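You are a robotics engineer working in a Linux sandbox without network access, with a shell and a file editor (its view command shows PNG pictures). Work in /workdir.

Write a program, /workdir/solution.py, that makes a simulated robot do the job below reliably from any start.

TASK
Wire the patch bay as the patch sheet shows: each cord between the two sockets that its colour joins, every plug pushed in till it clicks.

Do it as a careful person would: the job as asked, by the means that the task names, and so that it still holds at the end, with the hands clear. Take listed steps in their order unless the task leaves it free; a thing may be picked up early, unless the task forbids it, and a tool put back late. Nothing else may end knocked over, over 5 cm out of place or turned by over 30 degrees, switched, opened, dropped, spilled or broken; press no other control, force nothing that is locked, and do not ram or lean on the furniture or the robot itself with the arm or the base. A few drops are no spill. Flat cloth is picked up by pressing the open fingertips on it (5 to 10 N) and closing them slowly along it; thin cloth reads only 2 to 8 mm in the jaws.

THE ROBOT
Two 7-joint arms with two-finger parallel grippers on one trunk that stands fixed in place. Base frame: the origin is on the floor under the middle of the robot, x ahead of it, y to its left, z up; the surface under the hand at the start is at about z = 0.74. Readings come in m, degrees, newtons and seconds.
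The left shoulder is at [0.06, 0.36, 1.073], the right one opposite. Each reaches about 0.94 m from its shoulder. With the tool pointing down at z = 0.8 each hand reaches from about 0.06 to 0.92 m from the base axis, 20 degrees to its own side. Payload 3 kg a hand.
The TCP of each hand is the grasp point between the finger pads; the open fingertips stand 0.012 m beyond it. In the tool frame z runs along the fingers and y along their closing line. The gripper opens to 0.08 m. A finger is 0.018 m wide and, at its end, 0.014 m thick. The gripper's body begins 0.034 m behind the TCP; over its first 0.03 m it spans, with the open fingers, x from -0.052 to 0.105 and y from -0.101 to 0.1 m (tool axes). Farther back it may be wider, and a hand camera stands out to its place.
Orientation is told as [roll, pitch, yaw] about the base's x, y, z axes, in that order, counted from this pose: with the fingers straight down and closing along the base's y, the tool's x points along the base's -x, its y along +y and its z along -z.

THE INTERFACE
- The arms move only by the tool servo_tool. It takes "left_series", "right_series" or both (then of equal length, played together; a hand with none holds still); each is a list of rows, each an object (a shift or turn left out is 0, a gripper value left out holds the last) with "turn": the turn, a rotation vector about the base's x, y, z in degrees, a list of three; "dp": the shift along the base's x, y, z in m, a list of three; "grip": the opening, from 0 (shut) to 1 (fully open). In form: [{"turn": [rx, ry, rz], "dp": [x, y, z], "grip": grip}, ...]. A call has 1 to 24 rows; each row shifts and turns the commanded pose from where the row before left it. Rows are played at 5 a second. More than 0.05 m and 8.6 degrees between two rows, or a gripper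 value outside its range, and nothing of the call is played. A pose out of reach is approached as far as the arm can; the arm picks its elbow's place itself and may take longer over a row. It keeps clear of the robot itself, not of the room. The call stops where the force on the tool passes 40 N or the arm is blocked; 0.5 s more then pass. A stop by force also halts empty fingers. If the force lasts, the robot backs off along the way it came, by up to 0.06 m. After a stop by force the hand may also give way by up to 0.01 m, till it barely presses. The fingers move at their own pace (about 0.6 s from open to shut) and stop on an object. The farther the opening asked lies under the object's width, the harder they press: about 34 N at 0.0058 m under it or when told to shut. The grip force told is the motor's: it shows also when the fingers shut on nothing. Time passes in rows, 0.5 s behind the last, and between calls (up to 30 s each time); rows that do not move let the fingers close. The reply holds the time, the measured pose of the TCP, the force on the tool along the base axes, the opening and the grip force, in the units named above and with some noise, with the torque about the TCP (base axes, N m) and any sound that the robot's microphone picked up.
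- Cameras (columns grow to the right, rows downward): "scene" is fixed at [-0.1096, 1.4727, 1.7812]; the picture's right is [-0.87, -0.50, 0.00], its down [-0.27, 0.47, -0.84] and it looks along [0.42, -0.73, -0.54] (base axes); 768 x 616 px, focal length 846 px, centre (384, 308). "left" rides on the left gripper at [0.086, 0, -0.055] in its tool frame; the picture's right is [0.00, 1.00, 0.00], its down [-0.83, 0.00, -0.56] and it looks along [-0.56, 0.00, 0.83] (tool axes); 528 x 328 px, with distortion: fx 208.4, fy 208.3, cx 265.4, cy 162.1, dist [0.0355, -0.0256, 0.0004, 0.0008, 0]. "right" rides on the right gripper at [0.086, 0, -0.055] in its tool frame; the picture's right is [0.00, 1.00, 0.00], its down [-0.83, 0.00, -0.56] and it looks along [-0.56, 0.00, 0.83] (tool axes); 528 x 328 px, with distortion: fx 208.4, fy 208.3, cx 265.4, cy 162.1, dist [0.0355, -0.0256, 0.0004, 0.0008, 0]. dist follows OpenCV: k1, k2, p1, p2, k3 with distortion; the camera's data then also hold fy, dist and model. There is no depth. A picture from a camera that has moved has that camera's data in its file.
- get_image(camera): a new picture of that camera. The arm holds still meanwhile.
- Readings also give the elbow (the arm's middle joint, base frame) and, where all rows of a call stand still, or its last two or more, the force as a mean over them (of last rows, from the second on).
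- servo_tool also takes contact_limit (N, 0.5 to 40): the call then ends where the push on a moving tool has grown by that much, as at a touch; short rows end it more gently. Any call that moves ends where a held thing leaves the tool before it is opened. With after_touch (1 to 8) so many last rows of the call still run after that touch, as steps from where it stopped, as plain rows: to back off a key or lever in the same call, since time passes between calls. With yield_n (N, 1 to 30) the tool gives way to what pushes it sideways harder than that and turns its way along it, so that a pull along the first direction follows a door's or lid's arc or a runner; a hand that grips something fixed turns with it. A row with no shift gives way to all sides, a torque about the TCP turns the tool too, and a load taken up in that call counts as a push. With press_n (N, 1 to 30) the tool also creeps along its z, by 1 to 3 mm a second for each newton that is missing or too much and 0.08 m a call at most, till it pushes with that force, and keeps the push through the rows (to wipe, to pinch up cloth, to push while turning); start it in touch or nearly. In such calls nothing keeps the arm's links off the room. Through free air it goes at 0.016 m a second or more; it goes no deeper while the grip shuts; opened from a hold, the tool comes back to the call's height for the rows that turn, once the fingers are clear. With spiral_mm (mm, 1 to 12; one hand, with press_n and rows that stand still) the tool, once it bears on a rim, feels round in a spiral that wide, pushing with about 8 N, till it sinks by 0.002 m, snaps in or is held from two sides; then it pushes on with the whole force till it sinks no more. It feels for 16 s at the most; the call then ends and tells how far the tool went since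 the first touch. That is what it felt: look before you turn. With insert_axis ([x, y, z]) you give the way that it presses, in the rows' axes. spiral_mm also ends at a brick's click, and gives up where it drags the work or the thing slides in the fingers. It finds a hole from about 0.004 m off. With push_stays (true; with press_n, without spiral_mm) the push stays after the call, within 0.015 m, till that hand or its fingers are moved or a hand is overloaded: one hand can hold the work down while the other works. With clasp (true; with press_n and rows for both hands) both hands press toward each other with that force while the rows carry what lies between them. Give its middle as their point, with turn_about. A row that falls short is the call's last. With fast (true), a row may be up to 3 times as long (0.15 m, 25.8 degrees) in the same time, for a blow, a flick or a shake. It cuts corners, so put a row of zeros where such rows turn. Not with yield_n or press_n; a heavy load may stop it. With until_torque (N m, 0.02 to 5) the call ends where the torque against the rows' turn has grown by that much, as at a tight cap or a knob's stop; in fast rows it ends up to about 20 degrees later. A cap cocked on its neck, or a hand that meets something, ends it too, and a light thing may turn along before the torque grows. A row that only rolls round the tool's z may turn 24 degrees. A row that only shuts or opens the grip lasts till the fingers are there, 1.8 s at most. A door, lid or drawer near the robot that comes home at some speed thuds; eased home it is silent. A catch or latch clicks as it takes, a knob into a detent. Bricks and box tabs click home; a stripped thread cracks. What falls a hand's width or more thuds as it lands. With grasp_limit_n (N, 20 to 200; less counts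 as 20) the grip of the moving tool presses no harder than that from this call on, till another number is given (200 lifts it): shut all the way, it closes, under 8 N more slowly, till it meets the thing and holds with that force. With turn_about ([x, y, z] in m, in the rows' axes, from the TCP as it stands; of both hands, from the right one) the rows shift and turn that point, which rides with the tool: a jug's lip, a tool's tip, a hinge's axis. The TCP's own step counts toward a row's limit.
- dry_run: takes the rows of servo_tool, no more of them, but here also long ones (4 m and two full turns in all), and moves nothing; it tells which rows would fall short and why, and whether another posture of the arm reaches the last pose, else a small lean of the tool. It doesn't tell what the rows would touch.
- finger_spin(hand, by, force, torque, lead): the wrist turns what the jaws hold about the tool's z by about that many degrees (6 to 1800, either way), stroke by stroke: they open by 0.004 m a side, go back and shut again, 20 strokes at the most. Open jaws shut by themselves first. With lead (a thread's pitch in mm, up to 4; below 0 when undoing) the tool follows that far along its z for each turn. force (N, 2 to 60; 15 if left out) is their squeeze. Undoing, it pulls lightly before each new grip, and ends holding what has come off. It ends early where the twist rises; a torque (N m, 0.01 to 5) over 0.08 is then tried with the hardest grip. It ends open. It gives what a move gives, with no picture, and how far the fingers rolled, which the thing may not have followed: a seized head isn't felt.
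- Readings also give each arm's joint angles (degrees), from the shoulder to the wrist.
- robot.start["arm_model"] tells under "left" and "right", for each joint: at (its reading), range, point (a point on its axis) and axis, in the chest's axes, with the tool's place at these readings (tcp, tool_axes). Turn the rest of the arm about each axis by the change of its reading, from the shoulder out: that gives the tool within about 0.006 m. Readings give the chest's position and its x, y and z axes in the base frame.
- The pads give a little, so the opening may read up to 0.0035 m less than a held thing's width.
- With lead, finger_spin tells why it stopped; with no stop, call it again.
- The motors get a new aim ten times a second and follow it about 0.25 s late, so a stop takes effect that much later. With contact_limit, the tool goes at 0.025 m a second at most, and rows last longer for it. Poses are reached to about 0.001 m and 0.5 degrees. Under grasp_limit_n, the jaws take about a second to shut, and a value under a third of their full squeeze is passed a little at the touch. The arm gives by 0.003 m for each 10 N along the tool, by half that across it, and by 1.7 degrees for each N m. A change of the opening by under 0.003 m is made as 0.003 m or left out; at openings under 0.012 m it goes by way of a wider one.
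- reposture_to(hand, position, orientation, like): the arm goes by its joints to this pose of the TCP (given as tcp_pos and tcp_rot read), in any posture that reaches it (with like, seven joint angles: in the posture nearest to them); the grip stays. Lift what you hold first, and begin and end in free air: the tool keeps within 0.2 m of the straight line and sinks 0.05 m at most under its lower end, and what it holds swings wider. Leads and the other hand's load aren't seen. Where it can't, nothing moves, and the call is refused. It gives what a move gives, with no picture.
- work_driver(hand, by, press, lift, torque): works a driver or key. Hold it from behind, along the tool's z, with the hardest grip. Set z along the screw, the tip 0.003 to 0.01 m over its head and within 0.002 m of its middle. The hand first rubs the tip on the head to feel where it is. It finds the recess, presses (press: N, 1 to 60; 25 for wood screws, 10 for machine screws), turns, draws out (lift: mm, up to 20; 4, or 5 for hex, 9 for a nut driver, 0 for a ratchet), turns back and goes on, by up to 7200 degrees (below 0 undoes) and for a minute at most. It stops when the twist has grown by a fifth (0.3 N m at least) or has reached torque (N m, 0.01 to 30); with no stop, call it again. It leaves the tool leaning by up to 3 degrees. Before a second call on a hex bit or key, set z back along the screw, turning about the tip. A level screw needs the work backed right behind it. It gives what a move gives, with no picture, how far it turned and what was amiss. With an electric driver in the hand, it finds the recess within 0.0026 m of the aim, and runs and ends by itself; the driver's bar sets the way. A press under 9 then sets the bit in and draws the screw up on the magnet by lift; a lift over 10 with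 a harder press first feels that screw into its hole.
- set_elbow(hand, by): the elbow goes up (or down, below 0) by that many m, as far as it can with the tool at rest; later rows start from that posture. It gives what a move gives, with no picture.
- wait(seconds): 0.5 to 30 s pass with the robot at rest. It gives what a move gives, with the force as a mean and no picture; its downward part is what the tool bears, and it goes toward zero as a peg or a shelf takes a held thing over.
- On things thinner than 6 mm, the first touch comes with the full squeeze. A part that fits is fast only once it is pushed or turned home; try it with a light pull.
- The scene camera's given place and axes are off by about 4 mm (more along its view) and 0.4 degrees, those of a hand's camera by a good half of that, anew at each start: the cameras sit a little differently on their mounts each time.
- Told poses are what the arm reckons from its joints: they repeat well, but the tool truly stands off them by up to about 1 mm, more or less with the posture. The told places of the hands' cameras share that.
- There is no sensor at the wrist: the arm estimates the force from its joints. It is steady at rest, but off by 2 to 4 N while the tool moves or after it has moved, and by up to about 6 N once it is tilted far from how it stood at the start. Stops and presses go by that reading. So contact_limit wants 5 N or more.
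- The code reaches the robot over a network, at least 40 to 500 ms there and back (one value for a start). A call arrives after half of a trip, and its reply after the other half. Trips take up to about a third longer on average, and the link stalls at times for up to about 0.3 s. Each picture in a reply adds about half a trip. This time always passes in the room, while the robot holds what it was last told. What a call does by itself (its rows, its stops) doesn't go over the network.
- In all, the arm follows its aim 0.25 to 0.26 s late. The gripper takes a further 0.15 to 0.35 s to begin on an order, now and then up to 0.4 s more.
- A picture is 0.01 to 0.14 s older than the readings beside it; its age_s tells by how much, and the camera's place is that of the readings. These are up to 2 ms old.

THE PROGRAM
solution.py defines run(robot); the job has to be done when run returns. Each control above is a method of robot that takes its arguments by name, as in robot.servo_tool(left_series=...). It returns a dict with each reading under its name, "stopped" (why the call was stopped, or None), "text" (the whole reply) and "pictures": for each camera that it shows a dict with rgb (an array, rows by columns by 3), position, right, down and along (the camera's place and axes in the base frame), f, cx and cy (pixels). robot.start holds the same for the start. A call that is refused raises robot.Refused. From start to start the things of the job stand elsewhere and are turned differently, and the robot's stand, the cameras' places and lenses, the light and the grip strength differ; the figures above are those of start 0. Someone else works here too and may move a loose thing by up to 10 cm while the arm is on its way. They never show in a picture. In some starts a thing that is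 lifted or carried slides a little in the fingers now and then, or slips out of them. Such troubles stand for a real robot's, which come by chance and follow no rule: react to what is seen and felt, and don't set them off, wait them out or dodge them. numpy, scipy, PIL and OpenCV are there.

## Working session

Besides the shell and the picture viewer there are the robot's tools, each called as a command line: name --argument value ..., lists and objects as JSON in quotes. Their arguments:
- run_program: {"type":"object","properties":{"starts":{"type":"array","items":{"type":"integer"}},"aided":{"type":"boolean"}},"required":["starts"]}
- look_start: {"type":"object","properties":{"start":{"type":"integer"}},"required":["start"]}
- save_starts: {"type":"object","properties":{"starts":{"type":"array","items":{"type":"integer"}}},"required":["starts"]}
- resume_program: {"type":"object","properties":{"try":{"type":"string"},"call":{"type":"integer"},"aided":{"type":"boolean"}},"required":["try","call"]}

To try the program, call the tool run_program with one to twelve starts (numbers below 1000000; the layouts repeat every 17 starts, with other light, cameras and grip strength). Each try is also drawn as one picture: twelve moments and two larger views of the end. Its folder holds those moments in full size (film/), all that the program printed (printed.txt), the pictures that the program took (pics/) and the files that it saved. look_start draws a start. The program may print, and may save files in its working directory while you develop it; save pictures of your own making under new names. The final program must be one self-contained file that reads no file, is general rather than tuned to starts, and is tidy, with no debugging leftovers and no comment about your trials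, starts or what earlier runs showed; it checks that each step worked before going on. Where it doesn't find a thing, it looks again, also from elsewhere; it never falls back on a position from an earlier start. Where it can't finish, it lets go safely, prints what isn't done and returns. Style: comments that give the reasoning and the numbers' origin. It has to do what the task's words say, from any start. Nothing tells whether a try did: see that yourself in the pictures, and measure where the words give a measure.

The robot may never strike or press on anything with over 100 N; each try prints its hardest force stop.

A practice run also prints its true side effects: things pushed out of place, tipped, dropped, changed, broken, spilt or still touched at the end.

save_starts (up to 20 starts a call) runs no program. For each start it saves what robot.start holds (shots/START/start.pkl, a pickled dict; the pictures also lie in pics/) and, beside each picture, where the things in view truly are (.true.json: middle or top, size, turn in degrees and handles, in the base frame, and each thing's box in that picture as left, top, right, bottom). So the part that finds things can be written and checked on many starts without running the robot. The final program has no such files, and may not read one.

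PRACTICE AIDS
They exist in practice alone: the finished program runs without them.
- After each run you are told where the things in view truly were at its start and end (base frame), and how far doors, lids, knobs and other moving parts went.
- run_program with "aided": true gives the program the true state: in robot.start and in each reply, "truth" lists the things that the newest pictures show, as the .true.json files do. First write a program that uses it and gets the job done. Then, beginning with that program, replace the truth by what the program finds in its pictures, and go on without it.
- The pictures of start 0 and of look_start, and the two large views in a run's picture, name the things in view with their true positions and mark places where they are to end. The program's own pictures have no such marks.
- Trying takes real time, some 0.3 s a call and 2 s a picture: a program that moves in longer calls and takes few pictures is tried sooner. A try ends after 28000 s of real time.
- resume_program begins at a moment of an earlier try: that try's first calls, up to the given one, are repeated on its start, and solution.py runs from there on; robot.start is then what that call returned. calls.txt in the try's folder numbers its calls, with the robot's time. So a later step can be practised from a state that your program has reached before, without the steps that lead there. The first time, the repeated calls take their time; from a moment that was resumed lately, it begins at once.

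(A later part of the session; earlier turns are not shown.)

View /workdir/v/m1.png

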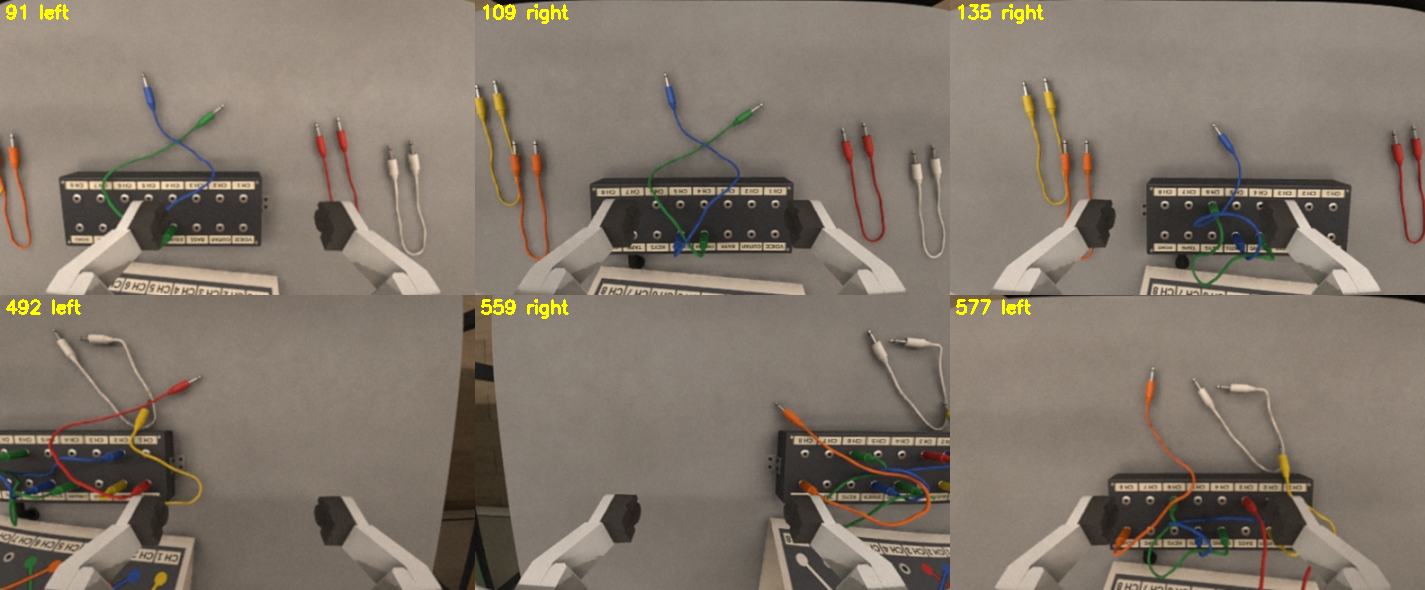

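```bash
cd /workdir && wc -l src/*.py dev/wrap.py && cat src/10_base.py src/20_view.py
```

```text
   59 src/10_base.py
   86 src/20_view.py
  143 src/30_bay.py
   97 src/35_sheet.py
  234 src/40_plug.py
  138 src/50_arm.py
  150 src/60_plan.py
  131 src/70_rig.py
  365 src/80_job.py
   45 dev/wrap.py
 1448 total
import itertools

import cv2
import numpy as np
from scipy import ndimage, optimize
from scipy.spatial.transform import Rotation

# ---------------------------------------------------------------------------
# Geometry
# ---------------------------------------------------------------------------

UP = np.array([0.0, 0.0, 1.0])
FINGERS_DOWN = np.diag([-1.0, 1.0, -1.0])     # the tool's axes at roll = pitch = yaw = 0
SIDE = {"left": 1, "right": -1}               # sign of y on each hand's own side
CAMERA_AT = np.array([0.086, 0.0, -0.055])    # hand camera in the tool frame (data sheet)
TABLE = 0.74


def unit(v):
    v = np.asarray(v, float)
    return v / np.maximum(np.linalg.norm(v, axis=-1, keepdims=True), 1e-12)


def turn(axis, degrees):
    return Rotation.from_rotvec(unit(axis) * np.radians(degrees)).as_matrix()


def tool_axes(angles):
    """Tool orientation for (yaw, pitch, roll); a positive pitch lifts the camera and leans the hand away from it."""
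    return Rotation.from_euler("ZYX", angles, degrees=True).as_matrix() @ FINGERS_DOWN


def as_pose(hand, position, axes):
    """[x, y, z, yaw, pitch, roll], the yaw counted the way that the wrist turns: 60 +- 160 degrees inward."""
    angles = Rotation.from_matrix(axes @ FINGERS_DOWN).as_euler("ZYX", degrees=True)
    middle = -60 * SIDE[hand]
    angles[..., 0] = (angles[..., 0] - middle + 180) % 360 - 180 + middle
    return np.concatenate([position, angles], -1)


def shifted(pose, by):
    return pose + np.concatenate([by, np.zeros_like(by)], -1)


def heading(v):
    return np.degrees(np.arctan2(v[1], v[0]))


def angle_between(a, b):
    return np.degrees(np.arccos(np.clip(np.dot(unit(a), unit(b)), -1, 1)))


def grid(*axes):
    return np.stack(np.meshgrid(*axes, indexing="ij"), -1)


def tool_pose(reply, hand):
    axes = Rotation.from_euler("xyz", reply[hand + "_tcp_rot"], degrees=True).as_matrix()
    return np.array(reply[hand + "_tcp_pos"], float), axes @ FINGERS_DOWN


# ---------------------------------------------------------------------------
# Pictures
# ---------------------------------------------------------------------------

class View:
    """One picture of a hand camera, with its lens, its place and the hand's pose."""

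    def __init__(self, picture, hand, reading, mount):
        self.hand = hand
        self.rgb = np.asarray(picture["rgb"], np.float32)
        self.focal = np.array([picture["f"], picture.get("fy", picture["f"])])
        self.centre = np.array([picture["cx"], picture["cy"]])
        self.dist = np.array(picture.get("dist", np.zeros(5)), float)
        u, _, vt = np.linalg.svd(np.array([picture[k] for k in ("right", "down", "along")], float))
        self.told = np.array(picture["position"], float), u @ vt
        self.tcp, self.tool = tool_pose(reading, hand)
        self.opening = reading[hand + "_gripper_width"]
        self.remount(mount)
        self.free = self._unhidden()

    def remount(self, mount):
        """Correct the told camera pose by a shift (m) and a turn (rad) in the camera's axes."""
        place, axes = self.told
        self.place = place + mount[:3] @ axes
        self.axes = Rotation.from_rotvec(mount[3:]).as_matrix() @ axes

    def project(self, points):
        """Pixels of base-frame points; points behind or far beside the lens land off the picture."""
        p = (np.asarray(points) - self.place) @ self.axes.T
        depth = np.maximum(p[..., 2], 1e-4)
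        x, y = p[..., 0] / depth, p[..., 1] / depth
        r2 = np.minimum(x * x + y * y, 2.6)       # the polynomial folds back past the corners
        k1, k2, p1, p2, k3 = self.dist
        gain = 1 + r2 * (k1 + r2 * (k2 + r2 * k3))
        bent = np.stack([x * gain + 2 * p1 * x * y + p2 * (r2 + 2 * x * x),
                         y * gain + p1 * (r2 + 2 * y * y) + 2 * p2 * x * y], -1)
        return np.clip(bent * self.focal + self.centre, -3000, 3000)

    def rays(self, pixels):
        lens = np.array([[self.focal[0], 0, self.centre[0]], [0, self.focal[1], self.centre[1]], [0, 0, 1]])
        pixels = np.asarray(pixels, float)
        flat = cv2.undistortPoints(pixels.reshape(-1, 1, 2), lens, self.dist)[:, 0]
        return unit(np.c_[flat, np.ones(len(flat))] @ self.axes).reshape(*pixels.shape[:-1], 3)

    def at_height(self, pixels, z):
        rays = self.rays(pixels)
        return self.place + rays * ((z - self.place[2]) / np.minimum(rays[..., 2:], -1e-3))

    def on_plane(self, frame, axis, level=0.0):
        """For every pixel: where it looks at the plane on which a frame's coordinate `axis` is `level`, in that frame."""
        rows, columns = self.free.shape
        rays = self.rays(grid(np.arange(columns), np.arange(rows)).swapaxes(0, 1)) @ frame.axes
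        eye = frame.local(self.place)
        reach = (level - eye[axis]) / (rays[..., axis] + 1e-12)
        return eye + rays * np.where(reach > 0, reach, 1e3)[..., None]

    def look_up(self, image, points):
        """Values of a picture-sized array at base-frame points, 0 off the picture."""
        return sample(image, self.project(points))

    def _unhidden(self):
        """1 where the hand's own fingers and palm do not cover the picture."""
        mask = np.ones(self.rgb.shape[:2], np.uint8)
        for sign in (1, -1):
            for near, far in zip(FINGER_SECTIONS, FINGER_SECTIONS[1:]):
                corners = [(x, sign * (self.opening / 2 + y), z) for z, half, inner, outer in (near, far)
                           for x in (-half, half) for y in (inner, outer)]
                pixels = self.project(self.tcp + np.array(corners) @ self.tool.T)
                cv2.fillConvexPoly(mask, cv2.convexHull(np.round(pixels).astype(np.int32)), 0)
        mask[-8:] = 0
        return cv2.erode(mask, np.ones((5, 5), np.uint8)).astype(np.float32)


def sample(image, pixels):
    flat = pixels.reshape(-1, 2).astype(np.float32)
    padded = np.pad(flat, ((0, -len(flat) % 512), (0, 0))).reshape(-1, 512, 2)    # remap wants a 2-D map
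    values = cv2.remap(image, padded, None, cv2.INTER_LINEAR).reshape(-1, *image.shape[2:])
    return values[:len(flat)].reshape(*pixels.shape[:-1], *image.shape[2:])


# A finger's cross-sections from tip to root: z, half width, inner and outer y beyond half the opening.
FINGER_SECTIONS = [(0.012, 0.009, 0.0, 0.0145), (-0.007, 0.009, 0.0, 0.015),
                   (-0.009, 0.009, 0.007, 0.016), (-0.026, 0.0105, 0.012, 0.027),
                   (-0.045, 0.0105, 0.012, 0.027)]
```

```bash
cd /workdir && cat src/40_plug.py
```

```text
# ---------------------------------------------------------------------------
# Plugs
# ---------------------------------------------------------------------------

# Places along a plug, from the middle of its barrel towards the tip.
TIP, RING, SHOULDER, HEEL, TAIL = 0.045, 0.0356, 0.016, -0.016, -0.028       # RING is the pin's black insulator
BARREL, PIN = 0.007, 0.0032                   # radii
LYING = TABLE + BARREL                        # height of a plug's axis when it lies flat
TABLE_EXTENT = ((0.28, 1.0), (-0.85, 0.85))   # where plugs are looked for


class Plug:
    def __init__(self, colour, middle, pin, score=1.0):
        self.colour, self.middle, self.pin, self.score = colour, np.asarray(middle, float), unit(pin), score

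    def at(self, along):
        return self.middle + np.multiply.outer(along, self.pin)


def table_brightness(view, grey, bare):
    """The table's grey round each pixel: a median over 0.07 m, which plugs and cords don't sway but shadows do."""
    size = 2 * int(np.clip(0.035 * view.focal[0] / (view.place[2] - TABLE), 15, 60)) + 1
    chequer = np.indices(grey.shape).sum(0) % 2 * 255         # as many lows as highs leave a median as it is
    median = cv2.medianBlur(np.where(bare, np.clip(grey * 128, 0, 255), chequer).astype(np.uint8), size) / 128
    enough = cv2.blur(bare.astype(np.float32), (size, size)) > 0.15
    return np.where(enough, np.clip(median, 0.45, 2), 1).astype(np.float32)


def add_evidence(view, bay, sheet):
    """Give the view a map for each colour: +1 on that colour, -1 off it, 0 where the picture can't tell."""
    rgb = balanced(view)
    shares = colour_shares(rgb)
    coloured = np.minimum(sum(shares[colour] for colour in HUES), 1)
    _, y, z = np.moveaxis(view.on_plane(sheet, 0), 2, 0)
    known = (view.free > 0) & ~((np.abs(y) < SHEET_HALF_WIDTH + 0.005) & (z > SHEET_SPAN[0]) & (z < SHEET_SPAN[1]))
    top = np.abs(view.on_plane(bay, 2)[..., :2])
    case = (top < BAY_HALF + 0.002).all(2)
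    # The label strips and the sockets' rings are as light as a white plug.
    printed = case & ((np.abs(top[..., 0] - np.mean(LABEL_BAND)) < np.ptp(LABEL_BAND) / 2 + 0.002)
                      | (np.hypot(top[..., 0] - ROW_GAP / 2, top[..., 1] % PITCH - PITCH / 2) < 0.009))
    view.grey = rgb.mean(2)
    table = table_brightness(view, view.grey, known & ~case & (coloured < 0.2) & (view.grey > 0.45))
    # White is 1.6 times as light as the table on top, and about 1.2 times towards its flanks.
    shares["white"] = np.clip((view.grey / table - 1.05) / 0.3, 0, 1) * shares["grey"]
    view.evidence = {}
    for colour in COLOURS:
        share = shares[colour]
        covered = np.clip(coloured - (share if colour in HUES else 0), 0, 1)      # another cord may lie on top
        signed = (2 * share - 1 + covered) * (known if colour in HUES else known & ~printed)
        view.evidence[colour] = cv2.GaussianBlur(np.clip(signed, -1, 1).astype(np.float32), (0, 0), 0.6)
    view.coloured, view.known = coloured, known.astype(np.float32)


WHITE_LIFT = 0.0035
# The outline of barrel and cone as (place along the plug, radius).
FLANK = np.array([(s, BARREL) for s in np.linspace(0.014, -0.014, 7)]
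                 + [(-0.0185, 0.0052), (-0.022, 0.0043), (-0.0255, 0.0035)])


def outline_score(views, colour, middles, pins):
    """How well plugs at these poses match the pictures: about 0.8 for a plug, 0.35 for bare cord."""
    total = weight = 0
    along, radius = FLANK.T
    shown = middles
    if colour == "white":         # only its lit upper side stands out from the table
        shown, radius = middles + WHITE_LIFT * (UP - pins[:, 2:] * pins), radius * 0.92
    for view in views:
        sight = shown - view.place
        distance = np.linalg.norm(sight, axis=1, keepdims=True)
        sight = sight / distance
        end_on = (sight * pins).sum(1, keepdims=True)
        across = unit(np.cross(pins, sight))
        ahead = unit(pins - end_on * sight)                       # the pin's direction in the picture
        rim = np.cross(across, pins) * -np.sign(end_on)           # the side of the shoulder that shows foremost
        margin = np.maximum(1.3 * distance / view.focal[0], 0.001)
        axis = shown[:, None] + along[:, None] * pins[:, None]
        inside, outside = [axis[:, ::2]], []
        for side in (1, -1):
            inside.append(axis + side * (radius - margin)[..., None] * across[:, None])
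            outside.append(axis + side * (radius + margin)[..., None] * across[:, None])
            for spread in (0.7, 0.8, 0.9):
                edge = shown + SHOULDER * pins + radius[0] * (side * spread * across + np.sqrt(1 - spread ** 2) * rim)
                inside.append((edge - margin * ahead - side * 0.5 * margin * across)[:, None])
                outside.append((edge + margin * ahead)[:, None])
        inside, outside = np.concatenate(inside, 1), np.concatenate(outside, 1)
        values = view.look_up(view.evidence[colour], np.concatenate([inside, outside], 1))
        count = inside.shape[1]
        nearness = 1 / distance.mean()                            # a nearer picture tells more
        total = total + nearness * (values[:, :count].mean(1) - values[:, count:].mean(1)) / 2
        weight += nearness
    slope = np.abs(pins[:, 2])
    lowest = np.minimum(middles[:, 2] - SHOULDER * slope - BARREL * np.sqrt(1 - np.minimum(slope, 1) ** 2),
                        middles[:, 2] + TIP * pins[:, 2])
    return total / weight - 30 * np.maximum(TABLE - 0.001 - lowest, 0)


def pin_score(views, plug):
    """0 to 1: a bare metal pin stands out ahead of the barrel, and ends at the tip."""
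    scores = []
    for view in views:
        across = unit(np.cross(plug.pin, plug.middle - view.place))
        axis = plug.at(np.r_[np.linspace(0.021, 0.033, 5), 0.041, np.linspace(0.051, 0.057, 3)])
        strip = axis[:, None] + np.array([-6, -2, -1, 0, 1, 2, 6])[:, None] * 0.001 * across
        if view.look_up(view.known, axis).mean() < 0.7:
            continue
        grey = view.look_up(view.grey, strip)
        contrast = np.minimum(*[np.abs(grey[:, 1:-1] - grey[:, [k]]).max(1) for k in (0, -1)])
        metal = np.clip(contrast / 0.25 - 0.3, 0, 1) * (1 - view.look_up(view.coloured, axis))
        scores.append(metal[:6].mean() * (1 - 0.7 * metal[6:].min()))
    return np.mean(scores) if scores else 0.5


def climb(score, start, spread, samples=160):
    """The best parameters near `start`: sample round the estimate, move to the best eighth, and narrow in."""
    random = np.random.default_rng(0)
    mean, spread = np.array(start, float), np.diag(spread)
    for _ in range(8):
        trials = mean + random.standard_normal((samples, len(mean))) @ spread
        best = trials[np.argsort(-score(trials))[:20]]
        steps, mean = best - (mean + best.mean(0)) / 2, best.mean(0)
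        spread = np.linalg.cholesky(steps.T @ steps / len(best) * 1.2 + 1e-14 * np.eye(len(mean))).T
    return mean


def refine(views, plug, shift, tilt, level=False):
    """The best pose nearby; with `level` the plug keeps its height and slope."""
    def score(poses):
        return outline_score(views, plug.colour, poses[:, :3], unit(poses[:, 3:]))

    pose = climb(score, np.r_[plug.middle, plug.pin], np.outer([shift, tilt], [1, 1, not level]).ravel())
    return Plug(plug.colour, pose[:3], pose[3:], score(pose[None])[0])


def settle(views, plug):
    """The refined pose; flat on the table where that fits as well, since it is then known much better."""
    plug = refine(views, plug, 0.003, 0.2)
    if plug.middle[2] < LYING + 0.005 and abs(plug.pin[2]) < 0.25:
        flat = refine(views, Plug(plug.colour, [*plug.middle[:2], LYING], plug.pin * [1, 1, 0]), 0.002, 0.05, level=True)
        if flat.score > plug.score - 0.025:
            return flat
    return plug


def barrel_seeds(views, colour):
    """Points where the colour is too thick for a cord in one picture and also shows in the others."""
    soft = [cv2.GaussianBlur(view.evidence[colour], (0, 0), 1.5) for view in views]
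    heights = np.arange(LYING, TABLE + 0.2, 0.002)
    seeds = []
    for view, image in zip(views, soft):
        thickness = cv2.distanceTransform((view.evidence[colour] > 0).astype(np.uint8), cv2.DIST_L2, 5)
        thickness = cv2.GaussianBlur(thickness, (0, 0), 1.5)
        peaks = np.argwhere((thickness == ndimage.maximum_filter(thickness, 9)) & (thickness > 1.5))
        for v, u in peaks[np.argsort(-thickness[tuple(peaks.T)])][:40]:
            points = np.array([view.at_height([u, v], z) for z in heights])
            radius = thickness[v, u] * ((points - view.place) @ view.axes[2]) / view.focal[0]
            fits = (radius > 0.003) & (radius < 0.011) & (points[:, 2] < view.place[2] - 0.05)
            for axis, (low, high) in enumerate(TABLE_EXTENT):
                fits &= (points[:, axis] > low) & (points[:, axis] < high)
            support = sum(other.look_up(values, points) for other, values in zip(views, soft) if other is not view)
            support = np.where(fits, support - 2 * (heights - LYING), -9)
            if support.max() > 0.3:
                seeds.append((support.max() + 200 * radius[support.argmax()], points[support.argmax()]))
    kept = []
    for _, point in sorted(seeds, key=lambda seed: -seed[0]):
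        if all(np.linalg.norm(point - other) > 0.014 for other in kept):
            kept.append(point)
    return kept[:8]


def sphere(count):
    z = np.linspace(-1, 1, count)
    angle = np.arange(count) * np.pi * (3 - np.sqrt(5))
    return np.c_[np.sqrt(1 - z * z) * np.cos(angle), np.sqrt(1 - z * z) * np.sin(angle), z]


def showing(views, colour, point):
    """The views in which a plug at this point would be in sight."""
    around = point + 0.015 * sphere(12)
    return [view for view in views if np.abs(view.look_up(view.evidence[colour], around)).mean() > 0.35]


def find_plugs(views, colour):
    """The plugs of a colour that at least two of the views show, the best match first."""
    directions = sphere(400)
    plugs = []
    for seed in barrel_seeds(views, colour):
        seen = showing(views, colour, seed)
        if len(seen) < 2 or any(np.linalg.norm(p.at([0.008, -0.008, -0.02]) - seed, axis=1).min() < 0.009 for p in plugs):
            continue
        pins = np.tile(directions, (3, 1))
        middles = seed + np.repeat([-0.006, 0, 0.006], len(directions))[:, None] * pins
        best = outline_score(seen, colour, middles, pins).argmax()
        first = settle(seen, Plug(colour, middles[best], pins[best]))
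        # Barrel and cone are nearly alike end for end, so the other way round gets its own try.
        both = [first, settle(seen, Plug(colour, first.at(-0.004), -first.pin))]
        for plug in both:
            plug.debug = plug.score, pin_score(seen, plug)
            plug.score += 0.3 * (pin_score(seen, plug) - 1)
        plug = max(both, key=lambda p: p.score)
        if plug.score > 0.3:
            plugs.append(plug)
    plugs.sort(key=lambda p: -p.score)
    return [p for i, p in enumerate(plugs) if all(np.linalg.norm(p.middle - q.middle) > 0.012 for q in plugs[:i])]


def off_axis(points, plug):
    """Distance of points from the plug's axis, between its tail and its tip."""
    along = np.clip((points - plug.middle) @ plug.pin, TAIL, TIP)
    return np.linalg.norm(points - plug.at(along), axis=1)


def trace_cords(first, second):
    """{colour: points in space, about 5 mm apart}: each pixel is put at the lowest height where both views agree."""
    heights = TABLE + np.arange(0, 0.27, 0.002)
    cords = {}
    for colour in COLOURS:
        pixels = np.argwhere(first.evidence[colour][::2, ::2] > 0.3)[:, ::-1] * 2
        if len(pixels) == 0:
            continue
        pixels = pixels[::1 + len(pixels) // 1500]
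        rays = first.rays(pixels)
        rays = rays[rays[:, 2] < -0.4]
        points = first.place + rays[:, None] * ((heights - first.place[2]) / rays[:, 2:])[..., None]
        agree = second.look_up(second.evidence[colour], points) > 0.2
        begun = np.cumsum(agree, 1) > 0
        run = agree & (np.cumsum(begun & ~agree, 1) == 0)
        found = (run.sum(1) > 0) & (run.sum(1) < 25)          # a long run: the cord lies along the baseline
        points = (points * run[..., None]).sum(1)[found] / run.sum(1)[found, None]
        for axis, (low, high) in enumerate(TABLE_EXTENT):
            points = points[(points[:, axis] > low) & (points[:, axis] < high)]
        cords[colour] = points[np.unique(np.round(points / 0.005), axis=0, return_index=True)[1]]
    return cords
```

```bash
cd /workdir && cat src/50_arm.py src/60_plan.py
```

```text
# ---------------------------------------------------------------------------
# What the arm can reach, and what the hand would touch
# ---------------------------------------------------------------------------

REST = np.array([0.0, -10.0, 0.0, 135.0, 0.0, 55.0, 0.0])    # joint angles with the hand ahead of its shoulder


class Arm:
    """The arm's joints, worked for many poses at once."""

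    def __init__(self, start, hand):
        model, chest = start["arm_model"][hand], np.array(start["chest axes"])
        self.zero = np.array(model["at"])
        self.low, self.high = np.array(model["range"]).T
        self.points = start["chest position"] + np.array(model["point"]) @ chest
        self.joint_axes = unit(np.array(model["axis"]) @ chest)
        self.tcp, self.tool = tool_pose(start, hand)
        _, _, tcp, tool = self.forward(REST[None])
        self.rest_pose = as_pose(hand, tcp[0], tool[0])

    def forward(self, joints):
        rotation, offset = np.tile(np.eye(3), (len(joints), 1, 1)), np.zeros((len(joints), 3))
        points, axes = [], []
        for point, axis, angle in zip(self.points, self.joint_axes, np.radians(joints - self.zero).T):
            points.append(rotation @ point + offset)
            axes.append(rotation @ axis)
            rotation = rotation @ Rotation.from_rotvec(angle[:, None] * axis).as_matrix()
            offset = points[-1] - rotation @ point
        return np.stack(points, 1), np.stack(axes, 1), rotation @ self.tcp + offset, rotation @ self.tool

    def postures(self, poses):
        """Follow a straight way from rest to each pose. Returns joint angles, their places and the miss in m."""
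        joints = np.tile(REST, (len(poses), 1))
        for share in np.r_[np.linspace(0, 1, 13)[1:], np.ones(8)]:
            goal = self.rest_pose + share * (poses - self.rest_pose)
            points, axes, tcp, tool = self.forward(joints)
            twist = Rotation.from_matrix(tool_axes(goal[:, 3:]) @ tool.transpose(0, 2, 1)).as_rotvec()
            error = np.c_[goal[:, :3] - tcp, 0.3 * twist]        # a radian counts as 0.3 m
            jacobian = np.concatenate([np.cross(axes, tcp[:, None] - points), 0.3 * axes], 2)
            inverse = jacobian @ np.linalg.inv(jacobian.transpose(0, 2, 1) @ jacobian + 4e-4 * np.eye(6))
            pull = 0.1 * np.radians(REST - joints) * (share < 1)
            rest = error - np.einsum("nj,nji->ni", pull, jacobian)
            step = np.degrees(pull + np.einsum("nji,ni->nj", inverse, rest))
            joints = np.clip(joints + np.clip(step, -20, 20), self.low, self.high)
        return joints, points, np.linalg.norm(error, axis=1)

    def strain(self, poses):
        """0 for an easy pose, growing near the joints' limits, infinite where out of reach."""
        joints, points, miss = self.postures(poses)
        margin = np.minimum(joints - self.low, self.high - joints)
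        margin[:, 3] = np.minimum(margin[:, 3], joints[:, 3] - 35)        # the elbow is straight at 27 degrees
        cost = (np.maximum(1 - margin / 25, 0) ** 2).sum(1) * 4 + (joints[:, 4] / 100) ** 2
        return np.where((miss < 0.003) & (points[:, 4, 2] > BAY_TOP + 0.085), cost, np.inf)    # the wrist's bulk


def box(x, y, z, tilt=0):
    """A part of the hand from its extents in the tool frame; each has its mirror image in y."""
    low, high = np.array([x, y, z]).T
    return (low + high) / 2, (high - low) / 2, turn([0, 1, 0], tilt)


def hand_boxes(opening):
    """The fingertips first. From the data sheet, and from touching the table at several tilts."""
    gap = opening / 2
    return [box((-0.009, 0.009), (gap, gap + 0.0145), (-0.008, 0.012)),
            box((-0.0095, 0.0095), (gap + 0.005, gap + 0.021), (-0.018, -0.008)),
            box((-0.0105, 0.0105), (gap + 0.008, gap + 0.027), (-0.036, -0.018)),
            box((-0.02, 0.02), (0, 0.102), (-0.1, -0.034)),                       # body
            box((-0.052, 0), (0, 0.035), (-0.1, -0.045)),                         # the block opposite the camera
            box((0.081, 0.105), (0, 0.013), (-0.078, -0.053), tilt=-34),          # camera
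            box((0, 0.09), (0, 0.013), (-0.11, -0.075)),                          # its bracket
            box((-0.046, 0.046), (0, 0.046), (-0.26, -0.1))]                      # wrist


def in_tool(poses, points):
    """Coordinates of every point in the tool frame of every pose."""
    return ((points - poses[:, None, :3]) @ tool_axes(poses[:, 3:])).astype(np.float32)


def distances(local, boxes):
    """Distance of tool-frame points from the nearest of the boxes."""
    local = np.stack([local[..., 0], np.abs(local[..., 1]), local[..., 2]], -1)
    nearest = np.full(local.shape[:-1], np.inf, np.float32)
    for middle, half, axes in boxes:
        beyond = np.abs((local - middle.astype(np.float32)) @ axes.astype(np.float32)) - half.astype(np.float32)
        np.maximum(beyond, 0, out=beyond)
        np.minimum(nearest, np.einsum("...i,...i", beyond, beyond), out=nearest)
    return np.sqrt(nearest)


def lowest_point(poses, boxes):
    corners = np.concatenate([middle + (grid(*[(-1, 1)] * 3).reshape(-1, 3) * half) @ axes.T
                              for middle, half, axes in boxes])
    corners = np.r_[corners, corners * [1, -1, 1]]
    return poses[:, 2] + (tool_axes(poses[:, 3:])[:, 2] @ corners.T).min(1)


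class Room:
    """Rigid things that the hand must keep off, and loose ones that it had better not brush."""

    def __init__(self, bay, sheet, seated, loose, cords):
        case = grid(np.linspace(-1, 1, 14), np.linspace(-1, 1, 38), [0]).reshape(-1, 3) * [*BAY_HALF, 0]
        rim = case[(np.abs(case[:, :2]) > BAY_HALF - 1e-4).any(1)]
        face = grid([0], np.linspace(-1, 1, 22) * SHEET_HALF_WIDTH, np.linspace(*SHEET_SPAN, 16)).reshape(-1, 3)
        brackets = [(x, y * (BAY_HALF[1] + 0.01), -0.04) for x in (-0.012, 0.012) for y in (1, -1)]
        gland = [(BAY_HALF[0] + x, -0.135, -0.025) for x in (0.01, 0.03)]         # where the bay's own cable leaves
        parts = [(bay.world(np.r_[case, rim - 0.015 * UP, rim - 0.03 * UP]), 0), (sheet.world(face), 0.012),
                 (bay.world(brackets), 0.012), (bay.world(gland), 0.018)]
        parts += [(bay.socket(s) + np.outer(np.arange(0.005, 0.04, 0.008), UP), BARREL) for s in seated]
        self.rigid = np.concatenate([points for points, _ in parts])
        self.radii = np.concatenate([np.full(len(points), radius) for points, radius in parts])
        # A seated plug's cord rises straight at first, whether or not the pictures caught it.
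        risers = [bay.socket(s) + np.outer(np.arange(0.045, 0.1, 0.005), UP) for s in seated]
        self.soft = np.concatenate([np.zeros((0, 3)), *risers, *cords.values()])
        self.loose, self.cords = loose, cords

    def clearance(self, poses, opening):
        """Least distance of the hand from anything rigid; the fingertips may go down to the table."""
        boxes = hand_boxes(opening)
        near = np.linalg.norm(self.rigid - poses[:, :3].mean(0), axis=1) < 0.25 + np.ptp(poses[:, :3], axis=0).max()
        gaps = distances(in_tool(poses, self.rigid[near]), boxes) - self.radii[near]
        return np.minimum(gaps.min(1, initial=1), lowest_point(poses, boxes[1:]) - TABLE)

    def brushing(self, poses, opening, besides=None):
        """A cost for the cords and loose plugs that the hand would push aside."""
        boxes = hand_boxes(opening)
        soft = self.soft[np.linalg.norm(self.soft - poses[:, :3].mean(0), axis=1) < 0.25]
        cost = np.zeros(len(poses))
        if besides:
            soft = soft[off_axis(soft, besides) > 0.012]
        cost += 0.3 * np.sqrt((distances(in_tool(poses, soft), boxes) < 0.003).sum(1))
        for plug in self.loose:
            if not besides or np.linalg.norm(plug.middle - besides.middle) > 0.008:
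                gaps = distances(in_tool(poses, plug.at(np.linspace(HEEL, TIP, 9))), boxes)
                cost += np.maximum(np.r_[[BARREL] * 5, [PIN] * 4] + 0.002 - gaps, 0).max(1) / 0.002
        return cost


# ---------------------------------------------------------------------------
# Planning grasps, insertions and places to lay a cord
# ---------------------------------------------------------------------------
# A plug is taken with the hand leaning over its cord, so that the pin slants out between the fingertips
# towards the camera. Stood upright over a socket, the hand then leans by that same slant.

SLANTS = (30, 36, 40.5, 44, 50, 57, 70, 90, 110)      # between the fingers and the pin, degrees
GRIP_AT = -0.011              # far back on the barrel, which keeps the camera high over the bay
OPENINGS = (0.028, 0.021)     # round a 0.014 barrel; the narrow one fits between close neighbours
STAND_OFF = 0.055             # where the last look is taken before the fingers go down


class Plan:
    def __init__(self, hand, pose, cost, **details):
        self.hand, self.pose, self.cost = hand, pose, cost
        self.__dict__.update(details)


def cheapest(plans):
    return min((p for p in plans if p and np.isfinite(p.cost)), key=lambda p: p.cost, default=None)


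def tightness(clearance):
    return np.where(clearance < 0.002, np.inf, (np.maximum(0.014 - clearance, 0) / 0.008) ** 2)


def in_hand(pose, plug):
    axes = tool_axes(pose[3:])
    return Plug(plug.colour, (plug.middle - pose[:3]) @ axes, plug.pin @ axes)


def slant_of(held):
    return np.degrees(np.arctan2(held.pin[0], held.pin[2]))


def holding(held, middles, yaws, rise):
    """Hand poses that put the held plug's middle at the given places, its pin `rise` degrees above straight down."""
    angles = np.stack([yaws, np.full(np.shape(yaws), rise - slant_of(held)), np.zeros(np.shape(yaws))], -1)
    return np.concatenate([middles - tool_axes(angles) @ held.middle, angles], -1)


def wrist_range(hand, yaws):
    middle = -60 * SIDE[hand]
    return (np.asarray(yaws, float) - middle + 180) % 360 - 180 + middle


def caught_cords(room, plug, poses, opening):
    """Per pose: how many points of foreign cord lie under or between the fingertips, and whose they mostly are."""
    jaws = [box((-0.012, 0.012), (0, opening / 2 + 0.0145), (-0.012, 0.02))]
    counts = {None: np.full(len(poses), 0.5)}
    for colour, points in room.cords.items():
        gap = off_axis(points, plug)
        foreign = points[(gap < 0.04) & (gap > (0.012 if colour in (plug.colour, "white") else 0.004))]
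        counts[colour] = (distances(in_tool(poses, foreign), jaws) < 0.001).sum(1)
    table = np.array(list(counts.values()))
    return table[1:].sum(0), [list(counts)[i] for i in table.argmax(0)]


def plan_grasps(room, hand, arm, plug):
    """The best grasp at each slant."""
    top = unit(UP - plug.pin[2] * plug.pin + 1e-6)
    outs, axes, slants = [], [], []
    for roll, slant in itertools.product(range(0, 360, 15), SLANTS):
        out = turn(plug.pin, roll) @ top
        sine, cosine = np.sin(np.radians(slant)), np.cos(np.radians(slant))
        x, z = sine * plug.pin + cosine * out, cosine * plug.pin - sine * out
        if z[2] < -0.6 and out[2] > -0.2 and abs(np.cross(z, x)[2]) < 0.55:
            outs.append(out), axes.append(np.c_[x, np.cross(z, x), z]), slants.append(slant)
    if not outs:
        return []
    outs, slants = np.array(outs), np.array(slants)
    # Taken square on, the pads lie evenly about the TCP; slanted, they reach further forward.
    on_axis = as_pose(hand, plug.at(np.where(slants < 65, GRIP_AT, -0.003)), np.array(axes))
    plans = []
    for opening in OPENINGS:
        # The fingertips stay 0.7 mm over the table, which leaves the plug's axis up to 9 mm beyond the TCP.
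        sunk = TABLE + 0.0007 - lowest_point(on_axis, hand_boxes(opening)[:1])
        offset = np.maximum(sunk / np.maximum(outs[:, 2], 0.05), 0.003)
        poses = shifted(on_axis, offset[:, None] * outs)
        way = [shifted(poses, step * outs) for step in (0, 0.02, STAND_OFF)] + [shifted(poses, STAND_OFF * outs + 0.05 * UP)]
        caught, whose = caught_cords(room, plug, poses, opening)
        cost = (tightness(np.min([room.clearance(p, opening) for p in way], 0)) + arm.strain(poses)
                + room.brushing(poses, opening, plug) + 0.5 * room.brushing(way[2], opening, plug)
                + np.where(offset < 0.0105, 0, np.inf) + 0.7 * caught + (poses[:, 5] / 25) ** 2
                + 0.8 * (opening != OPENINGS[0]))
        plans += [Plan(hand, poses[i], cost[i], plug=plug, out=outs[i], opening=opening, slant=slants[i],
                       blocker=whose[i] if caught[i] > 3 else None) for i in range(len(poses))]
    return [best for slant in SLANTS if (best := cheapest(p for p in plans if p.slant == slant))]


def plan_insertion(room, hand, arm, held, mouth, preference=None):
    """The hand's best pose with the held plug seated; `preference` adds a cost for each pose."""
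    yaws = -SIDE[hand] * np.arange(-75, 136, 7.5)
    poses = holding(held, mouth + SHOULDER * UP, yaws, 0)
    above = shifted(poses, 0.05 * UP)
    cost = (tightness(np.minimum(room.clearance(poses, OPENINGS[1]), room.clearance(above, OPENINGS[1])))
            + arm.strain(poses) + room.brushing(poses, OPENINGS[1]) + 0.5 * room.brushing(above, OPENINGS[1])
            + (slant_of(held) / 45) ** 4)         # the more the hand leans, the more a push twists the plug in the pads
    if preference:
        cost += preference(poses)
    return cheapest(Plan(hand, pose, c) for pose, c in zip(poses, cost))


def usual_hold(colour):
    """A plug in the hand as it comes from a slanted grasp on the table."""
    slant = np.radians(SLANTS[2])
    pin, out = np.array([np.sin(slant), 0, np.cos(slant)]), np.array([np.cos(slant), 0, -np.sin(slant)])
    return Plug(colour, -GRIP_AT * pin - 0.0084 * out, pin)


def plan_rest(room, arms, carrier, held, receiver, clutter, extra):
    """Where to lay a cord so that `receiver` can take it slanted; `extra` adds a cost for each (place, pin direction)."""
    spots = grid(np.arange(0.38, 0.63, 0.04), np.arange(-0.55, 0.56, 0.05), np.arange(-120, 121, 30)).reshape(-1, 3)
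    middles = np.c_[spots[:, :2], np.full(len(spots), LYING)]
    pins = -np.c_[np.cos(np.radians(spots[:, 2])), np.sin(np.radians(spots[:, 2])), np.zeros(len(spots))]
    cost = extra(middles, pins)
    # The cord trails about 0.24 m behind the plug, within 0.07 m to either side.
    for points, weight in ((clutter, 0.5), (room.rigid[::3], 1.0)):
        along = ((points - middles[:, None]) * pins[:, None]).sum(2)
        aside = ((points - middles[:, None]) * np.cross(UP, pins)[:, None]).sum(2)
        cost += weight * np.sqrt(((along < 0.07) & (along > -0.24) & (np.abs(aside) < 0.07)).sum(1))
        cost += weight * np.sqrt(((np.abs(along) < 0.06) & (np.abs(aside) < 0.04)).sum(1)) * 3
    tail_end = middles - 0.26 * pins
    cost += 60 * np.maximum(TABLE_EXTENT[0][0] + 0.1 - tail_end[:, 0], 0) + 30 * np.maximum(np.abs(tail_end[:, 1]) - 0.6, 0)
    lay = holding(held, middles, wrist_range(carrier, spots[:, 2]), 90)
    take = holding(usual_hold(held.colour), middles, wrist_range(receiver, spots[:, 2]), 90)
    cost += arms[carrier].strain(lay) + 2 * arms[receiver].strain(take)
    best = np.argsort(cost)[:60]
    for poses in (lay, take):
        cost[best] += tightness(room.clearance(poses[best], OPENINGS[0]) - 0.0015)
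    return cheapest(Plan(carrier, lay[i], cost[i], middle=middles[i], pin=pins[i]) for i in best)


def working_order(wiring):
    """[(colour, socket)]. The hand needs room on one side of a socket, so the back row is filled from the middle
    outward, and a front plug goes in as soon as no back socket between its cord's ends is still to be filled."""
    cords = sorted(((colour, *sorted(ends)) for colour, ends in wiring.items()),
                   key=lambda cord: (cord[1][0], abs(cord[1][1] - (COLUMNS - 1) / 2), cord[1][1]))
    order, waiting = [], []
    for done, cord in enumerate(cords, 1):
        order.append(cord[:2])
        waiting.append(cord)
        for colour, first, second in list(waiting):
            low, high = sorted((first[1], second[1]))
            if not any(row == BACK and low < column < high for _, (row, column), _ in cords[done:]):
                order.append((colour, second))
                waiting.remove((colour, first, second))
    return order
```

```bash
cd /workdir && cat src/70_rig.py dev/wrap.py
```

```text
# ---------------------------------------------------------------------------
# Moving
# ---------------------------------------------------------------------------

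class Setback(Exception):
    """A step did not work; the job looks again and has another go."""


FULL_OPENING = 0.08
TOUCH = 10                    # N: safely over the 2 to 6 N by which the force reading drifts
FREE_HEIGHT = 1.03            # TCP height that clears the sheet (1.005) and the cords' arches (1.0)


class Rig:
    """The robot, with its latest reading."""

    def __init__(self, robot):
        self.robot, self.reading = robot, robot.start
        self.arms = {hand: Arm(robot.start, hand) for hand in SIDE}
        self.mounts = {hand: np.zeros(6) for hand in SIDE}
        self.sounds = ""

    def call(self, control, **arguments):
        self.reading = getattr(self.robot, control)(**arguments)
        self.sounds += str(self.reading.get("heard", ""))
        return self.reading

    def pose(self, hand):
        return as_pose(hand, *tool_pose(self.reading, hand))

    def width(self, hand):
        return self.reading[hand + "_gripper_width"]

    def picture(self, hand):
        picture = self.robot.get_image(camera=hand)["pictures"][hand]
        return View(picture, hand, self.reading, self.mounts[hand])

    def rows(self, hand, way, step):
        """Rows through the poses of `way`; yaw, pitch and roll change evenly, so the wrist never takes the long way."""
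        rows, here = [], self.pose(hand)
        for goal in way:
            degrees = np.linalg.norm(goal[3:] - here[3:])
            count = int(np.ceil(max(np.linalg.norm(goal[:3] - here[:3]) / step, degrees / min(300 * step, 7.5), 1)))
            poses = np.linspace(here, goal, count + 1)
            axes = tool_axes(poses[:, 3:])
            turns = Rotation.from_matrix(axes[1:] @ axes[:-1].transpose(0, 2, 1)).as_rotvec(degrees=True)
            rows += [{"dp": dp.tolist(), "turn": t.tolist()} for dp, t in zip(np.diff(poses[:, :3], axis=0), turns)]
            here = goal
        return rows

    def servo(self, hand, way, step=0.04, opening=None, **options):
        """Play a way; returns why it was stopped, or None."""
        rows = self.rows(hand, way, step)
        if opening is not None:
            rows[0]["grip"] = opening / FULL_OPENING
        for first in range(0, len(rows), 24):
            if stopped := self.call("servo_tool", **{hand + "_series": rows[first:first + 24]}, **options)["stopped"]:
                return stopped
        return None

    def miss(self, hand, goal):
        """How far the hand is from a pose, a degree counting as 1 mm (as it does at a held plug's tip)."""
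        here = self.pose(hand)
        turned = Rotation.from_matrix(tool_axes(here[3:]) @ tool_axes(goal[3:]).T).magnitude()
        return max(np.linalg.norm(here[:3] - goal[:3]), np.degrees(turned) / 1000)

    def move(self, hand, *way, within=0.004, **options):
        """Go along a way that ought to be free."""
        stopped = self.servo(hand, way, **options)
        for _ in range(2):
            if not stopped and self.miss(hand, way[-1]) > within:
                stopped = self.servo(hand, way[-1:], step=0.02)
        if stopped or self.miss(hand, way[-1]) > within + 0.002:
            raise Setback(f"the {hand} hand did not arrive ({stopped or 'out of reach'})")

    def reaches(self, hand, way):
        rows = self.rows(hand, way, 0.1)
        return "fall short" not in self.robot.dry_run(**{hand + "_series": rows[:24]})["text"]

    def set_opening(self, hand, opening):
        self.call("servo_tool", **{hand + "_series": [{"grip": opening / FULL_OPENING}]})

    def rise(self, hand, height):
        """Up to a height, the hand righting itself on the way so that the elbow doesn't fold up."""
        pose = self.pose(hand)
        if pose[2] < height - 0.005:
            goal = np.r_[pose[:2], height, pose[3], np.clip(pose[4], -15, 25), 0]
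            self.servo(hand, [goal], step=0.03)

    def travel(self, hand, goal, **options):
        """To a pose by way of the free height."""
        self.rise(hand, FREE_HEIGHT)
        if goal[2] > FREE_HEIGHT - 0.005:
            return self.move(hand, goal, **options)
        over = np.r_[goal[:2], FREE_HEIGHT, goal[3], np.clip(goal[4], -25, 35), goal[5]]
        return self.move(hand, over, goal, **options)

    def unwind(self, hand):
        """With an empty hand: back to the plain posture, if the elbow or the wrist have crept round."""
        pose = self.pose(hand)
        joints = self.arms[hand].postures(pose[None])[0][0]
        if np.abs(joints - self.reading[hand + "_joint angles"]).max() > 20:
            self.rise(hand, FREE_HEIGHT + 0.06)               # the tool may sink 0.05 m on the way
            pose = self.pose(hand)
            try:
                self.call("reposture_to", hand=hand, position=pose[:3].tolist(), orientation=pose[:2:-1].tolist(),
                          like=joints.tolist())
            except self.robot.Refused:
                pass                                          # the posture in hand will do, if less well

    def park(self, hand):
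        goal = np.array([0.36, 0.55 * SIDE[hand], 1.15, 0, 0, 0])
        if self.miss(hand, goal) > 0.02:
            self.travel(hand, goal, within=0.02, step=0.048)
            self.unwind(hand)

    def other(self, hand):
        return "left" if hand == "right" else "right"

    def look_from(self, hand, camera, pitch, yaw=0):
        """A picture from a place of the camera; pitched less, and so looking further ahead, if that is out of reach."""
        for tilt in pitch - np.arange(0, 41, 10):
            angles = np.array([yaw, tilt, 0])
            pose = np.r_[camera - tool_axes(angles) @ CAMERA_AT, angles]
            if self.arms[hand].strain(pose[None])[0] < 3:
                break
        self.rise(hand, min(FREE_HEIGHT, pose[2]))
        self.servo(hand, [pose], step=0.048, opening=FULL_OPENING)
        return self.picture(hand)


# ---- development wrapper (not part of the final program) ----
import pickle as _pk, time as _time, traceback as _tb
np.set_printoptions(precision=4, suppress=True, linewidth=250)
_LOG = []; _R = [None]
def _fmt(x):
    if isinstance(x, (float, np.floating)): return '%.3g' % x
    if isinstance(x, np.ndarray): return '[' + ' '.join('%.4f' % v if abs(v) < 1 else '%.1f' % v for v in x.ravel()) + ']'
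    if isinstance(x, (list, tuple)): return '(' + ', '.join(map(_fmt, x)) + ')'
    return str(x)
def note(*a):
    _R[0].out.write('#%d t%.0f ' % (len(_LOG), _R[0].t) + ' '.join(map(_fmt, a)) + '\n'); _R[0].out.flush()
def snap(rig, hand, tag, held):
    r = rig.robot.get_image(camera=hand); rig.robot.tag(tag, held)
    msg = ''
    if 'truth' in r:
        tcp, T = tool_pose(rig.reading, hand); mine = tcp + T @ held.at(0.008)
        tt = [t for t in r['truth'] if t['name'] == held.colour + ' cord plug']
        if tt:
            t = min(tt, key=lambda t: np.linalg.norm(mine - t['centre']))
            msg = 'true-mine mm %s tool %s tilt %s mine %.0f' % (np.round((t['centre'] - mine) * 1e3, 1), np.round((t['centre'] - mine) @ T * 1e3, 1), t.get('tilt'), angle_between(T @ held.pin, -UP))
    note(tag, msg, 'w', rig.width(hand), 'q', np.round(rig.reading[hand + '_joint angles']).astype(int).tolist())
    if tag != 'grasped': rig.robot.get_image(camera='scene'); rig.robot.tag(tag, held)
class _Rec:
    def __init__(s, robot):
        s.robot, s.start, s.Refused, s.t = robot, robot.start, robot.Refused, 0
        s.out = open('notes.txt', 'w'); s.f = open('log.pkl', 'wb'); _pk.dump(('start', {}, dict(robot.start)), s.f)
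    def tag(s, tag, held): _pk.dump(('tag', dict(tag=tag, colour=held.colour, middle=held.middle, pin=held.pin), {}), s.f); s.f.flush()
    def __getattr__(s, name):
        def call(**k):
            r = getattr(s.robot, name)(**k); _LOG.append(name); s.t = r.get('time', s.t)
            d = dict(r); d.pop('text', None) if name != 'dry_run' else None
            d['pictures'] = {c: dict(p, rgb=cv2.imencode('.png', p['rgb'])[1]) for c, p in r.get('pictures', {}).items()}
            _pk.dump((name, k, d), s.f); s.f.flush()
            if name == 'servo_tool' and (r['stopped'] or r.get('heard')) and 'press_n' not in k: note('  stop/sound', r['stopped'], r.get('heard'))
            return r
        return call
_run = run; _print = print
def print(*a): note('PRINT', *a); _print(*a)
def run(robot):
    _R[0] = _Rec(robot); t = _time.time()
    try: _run(_R[0])
    except Exception: note(_tb.format_exc()); raise
    finally: note('real %.0f s' % (_time.time() - t))
```

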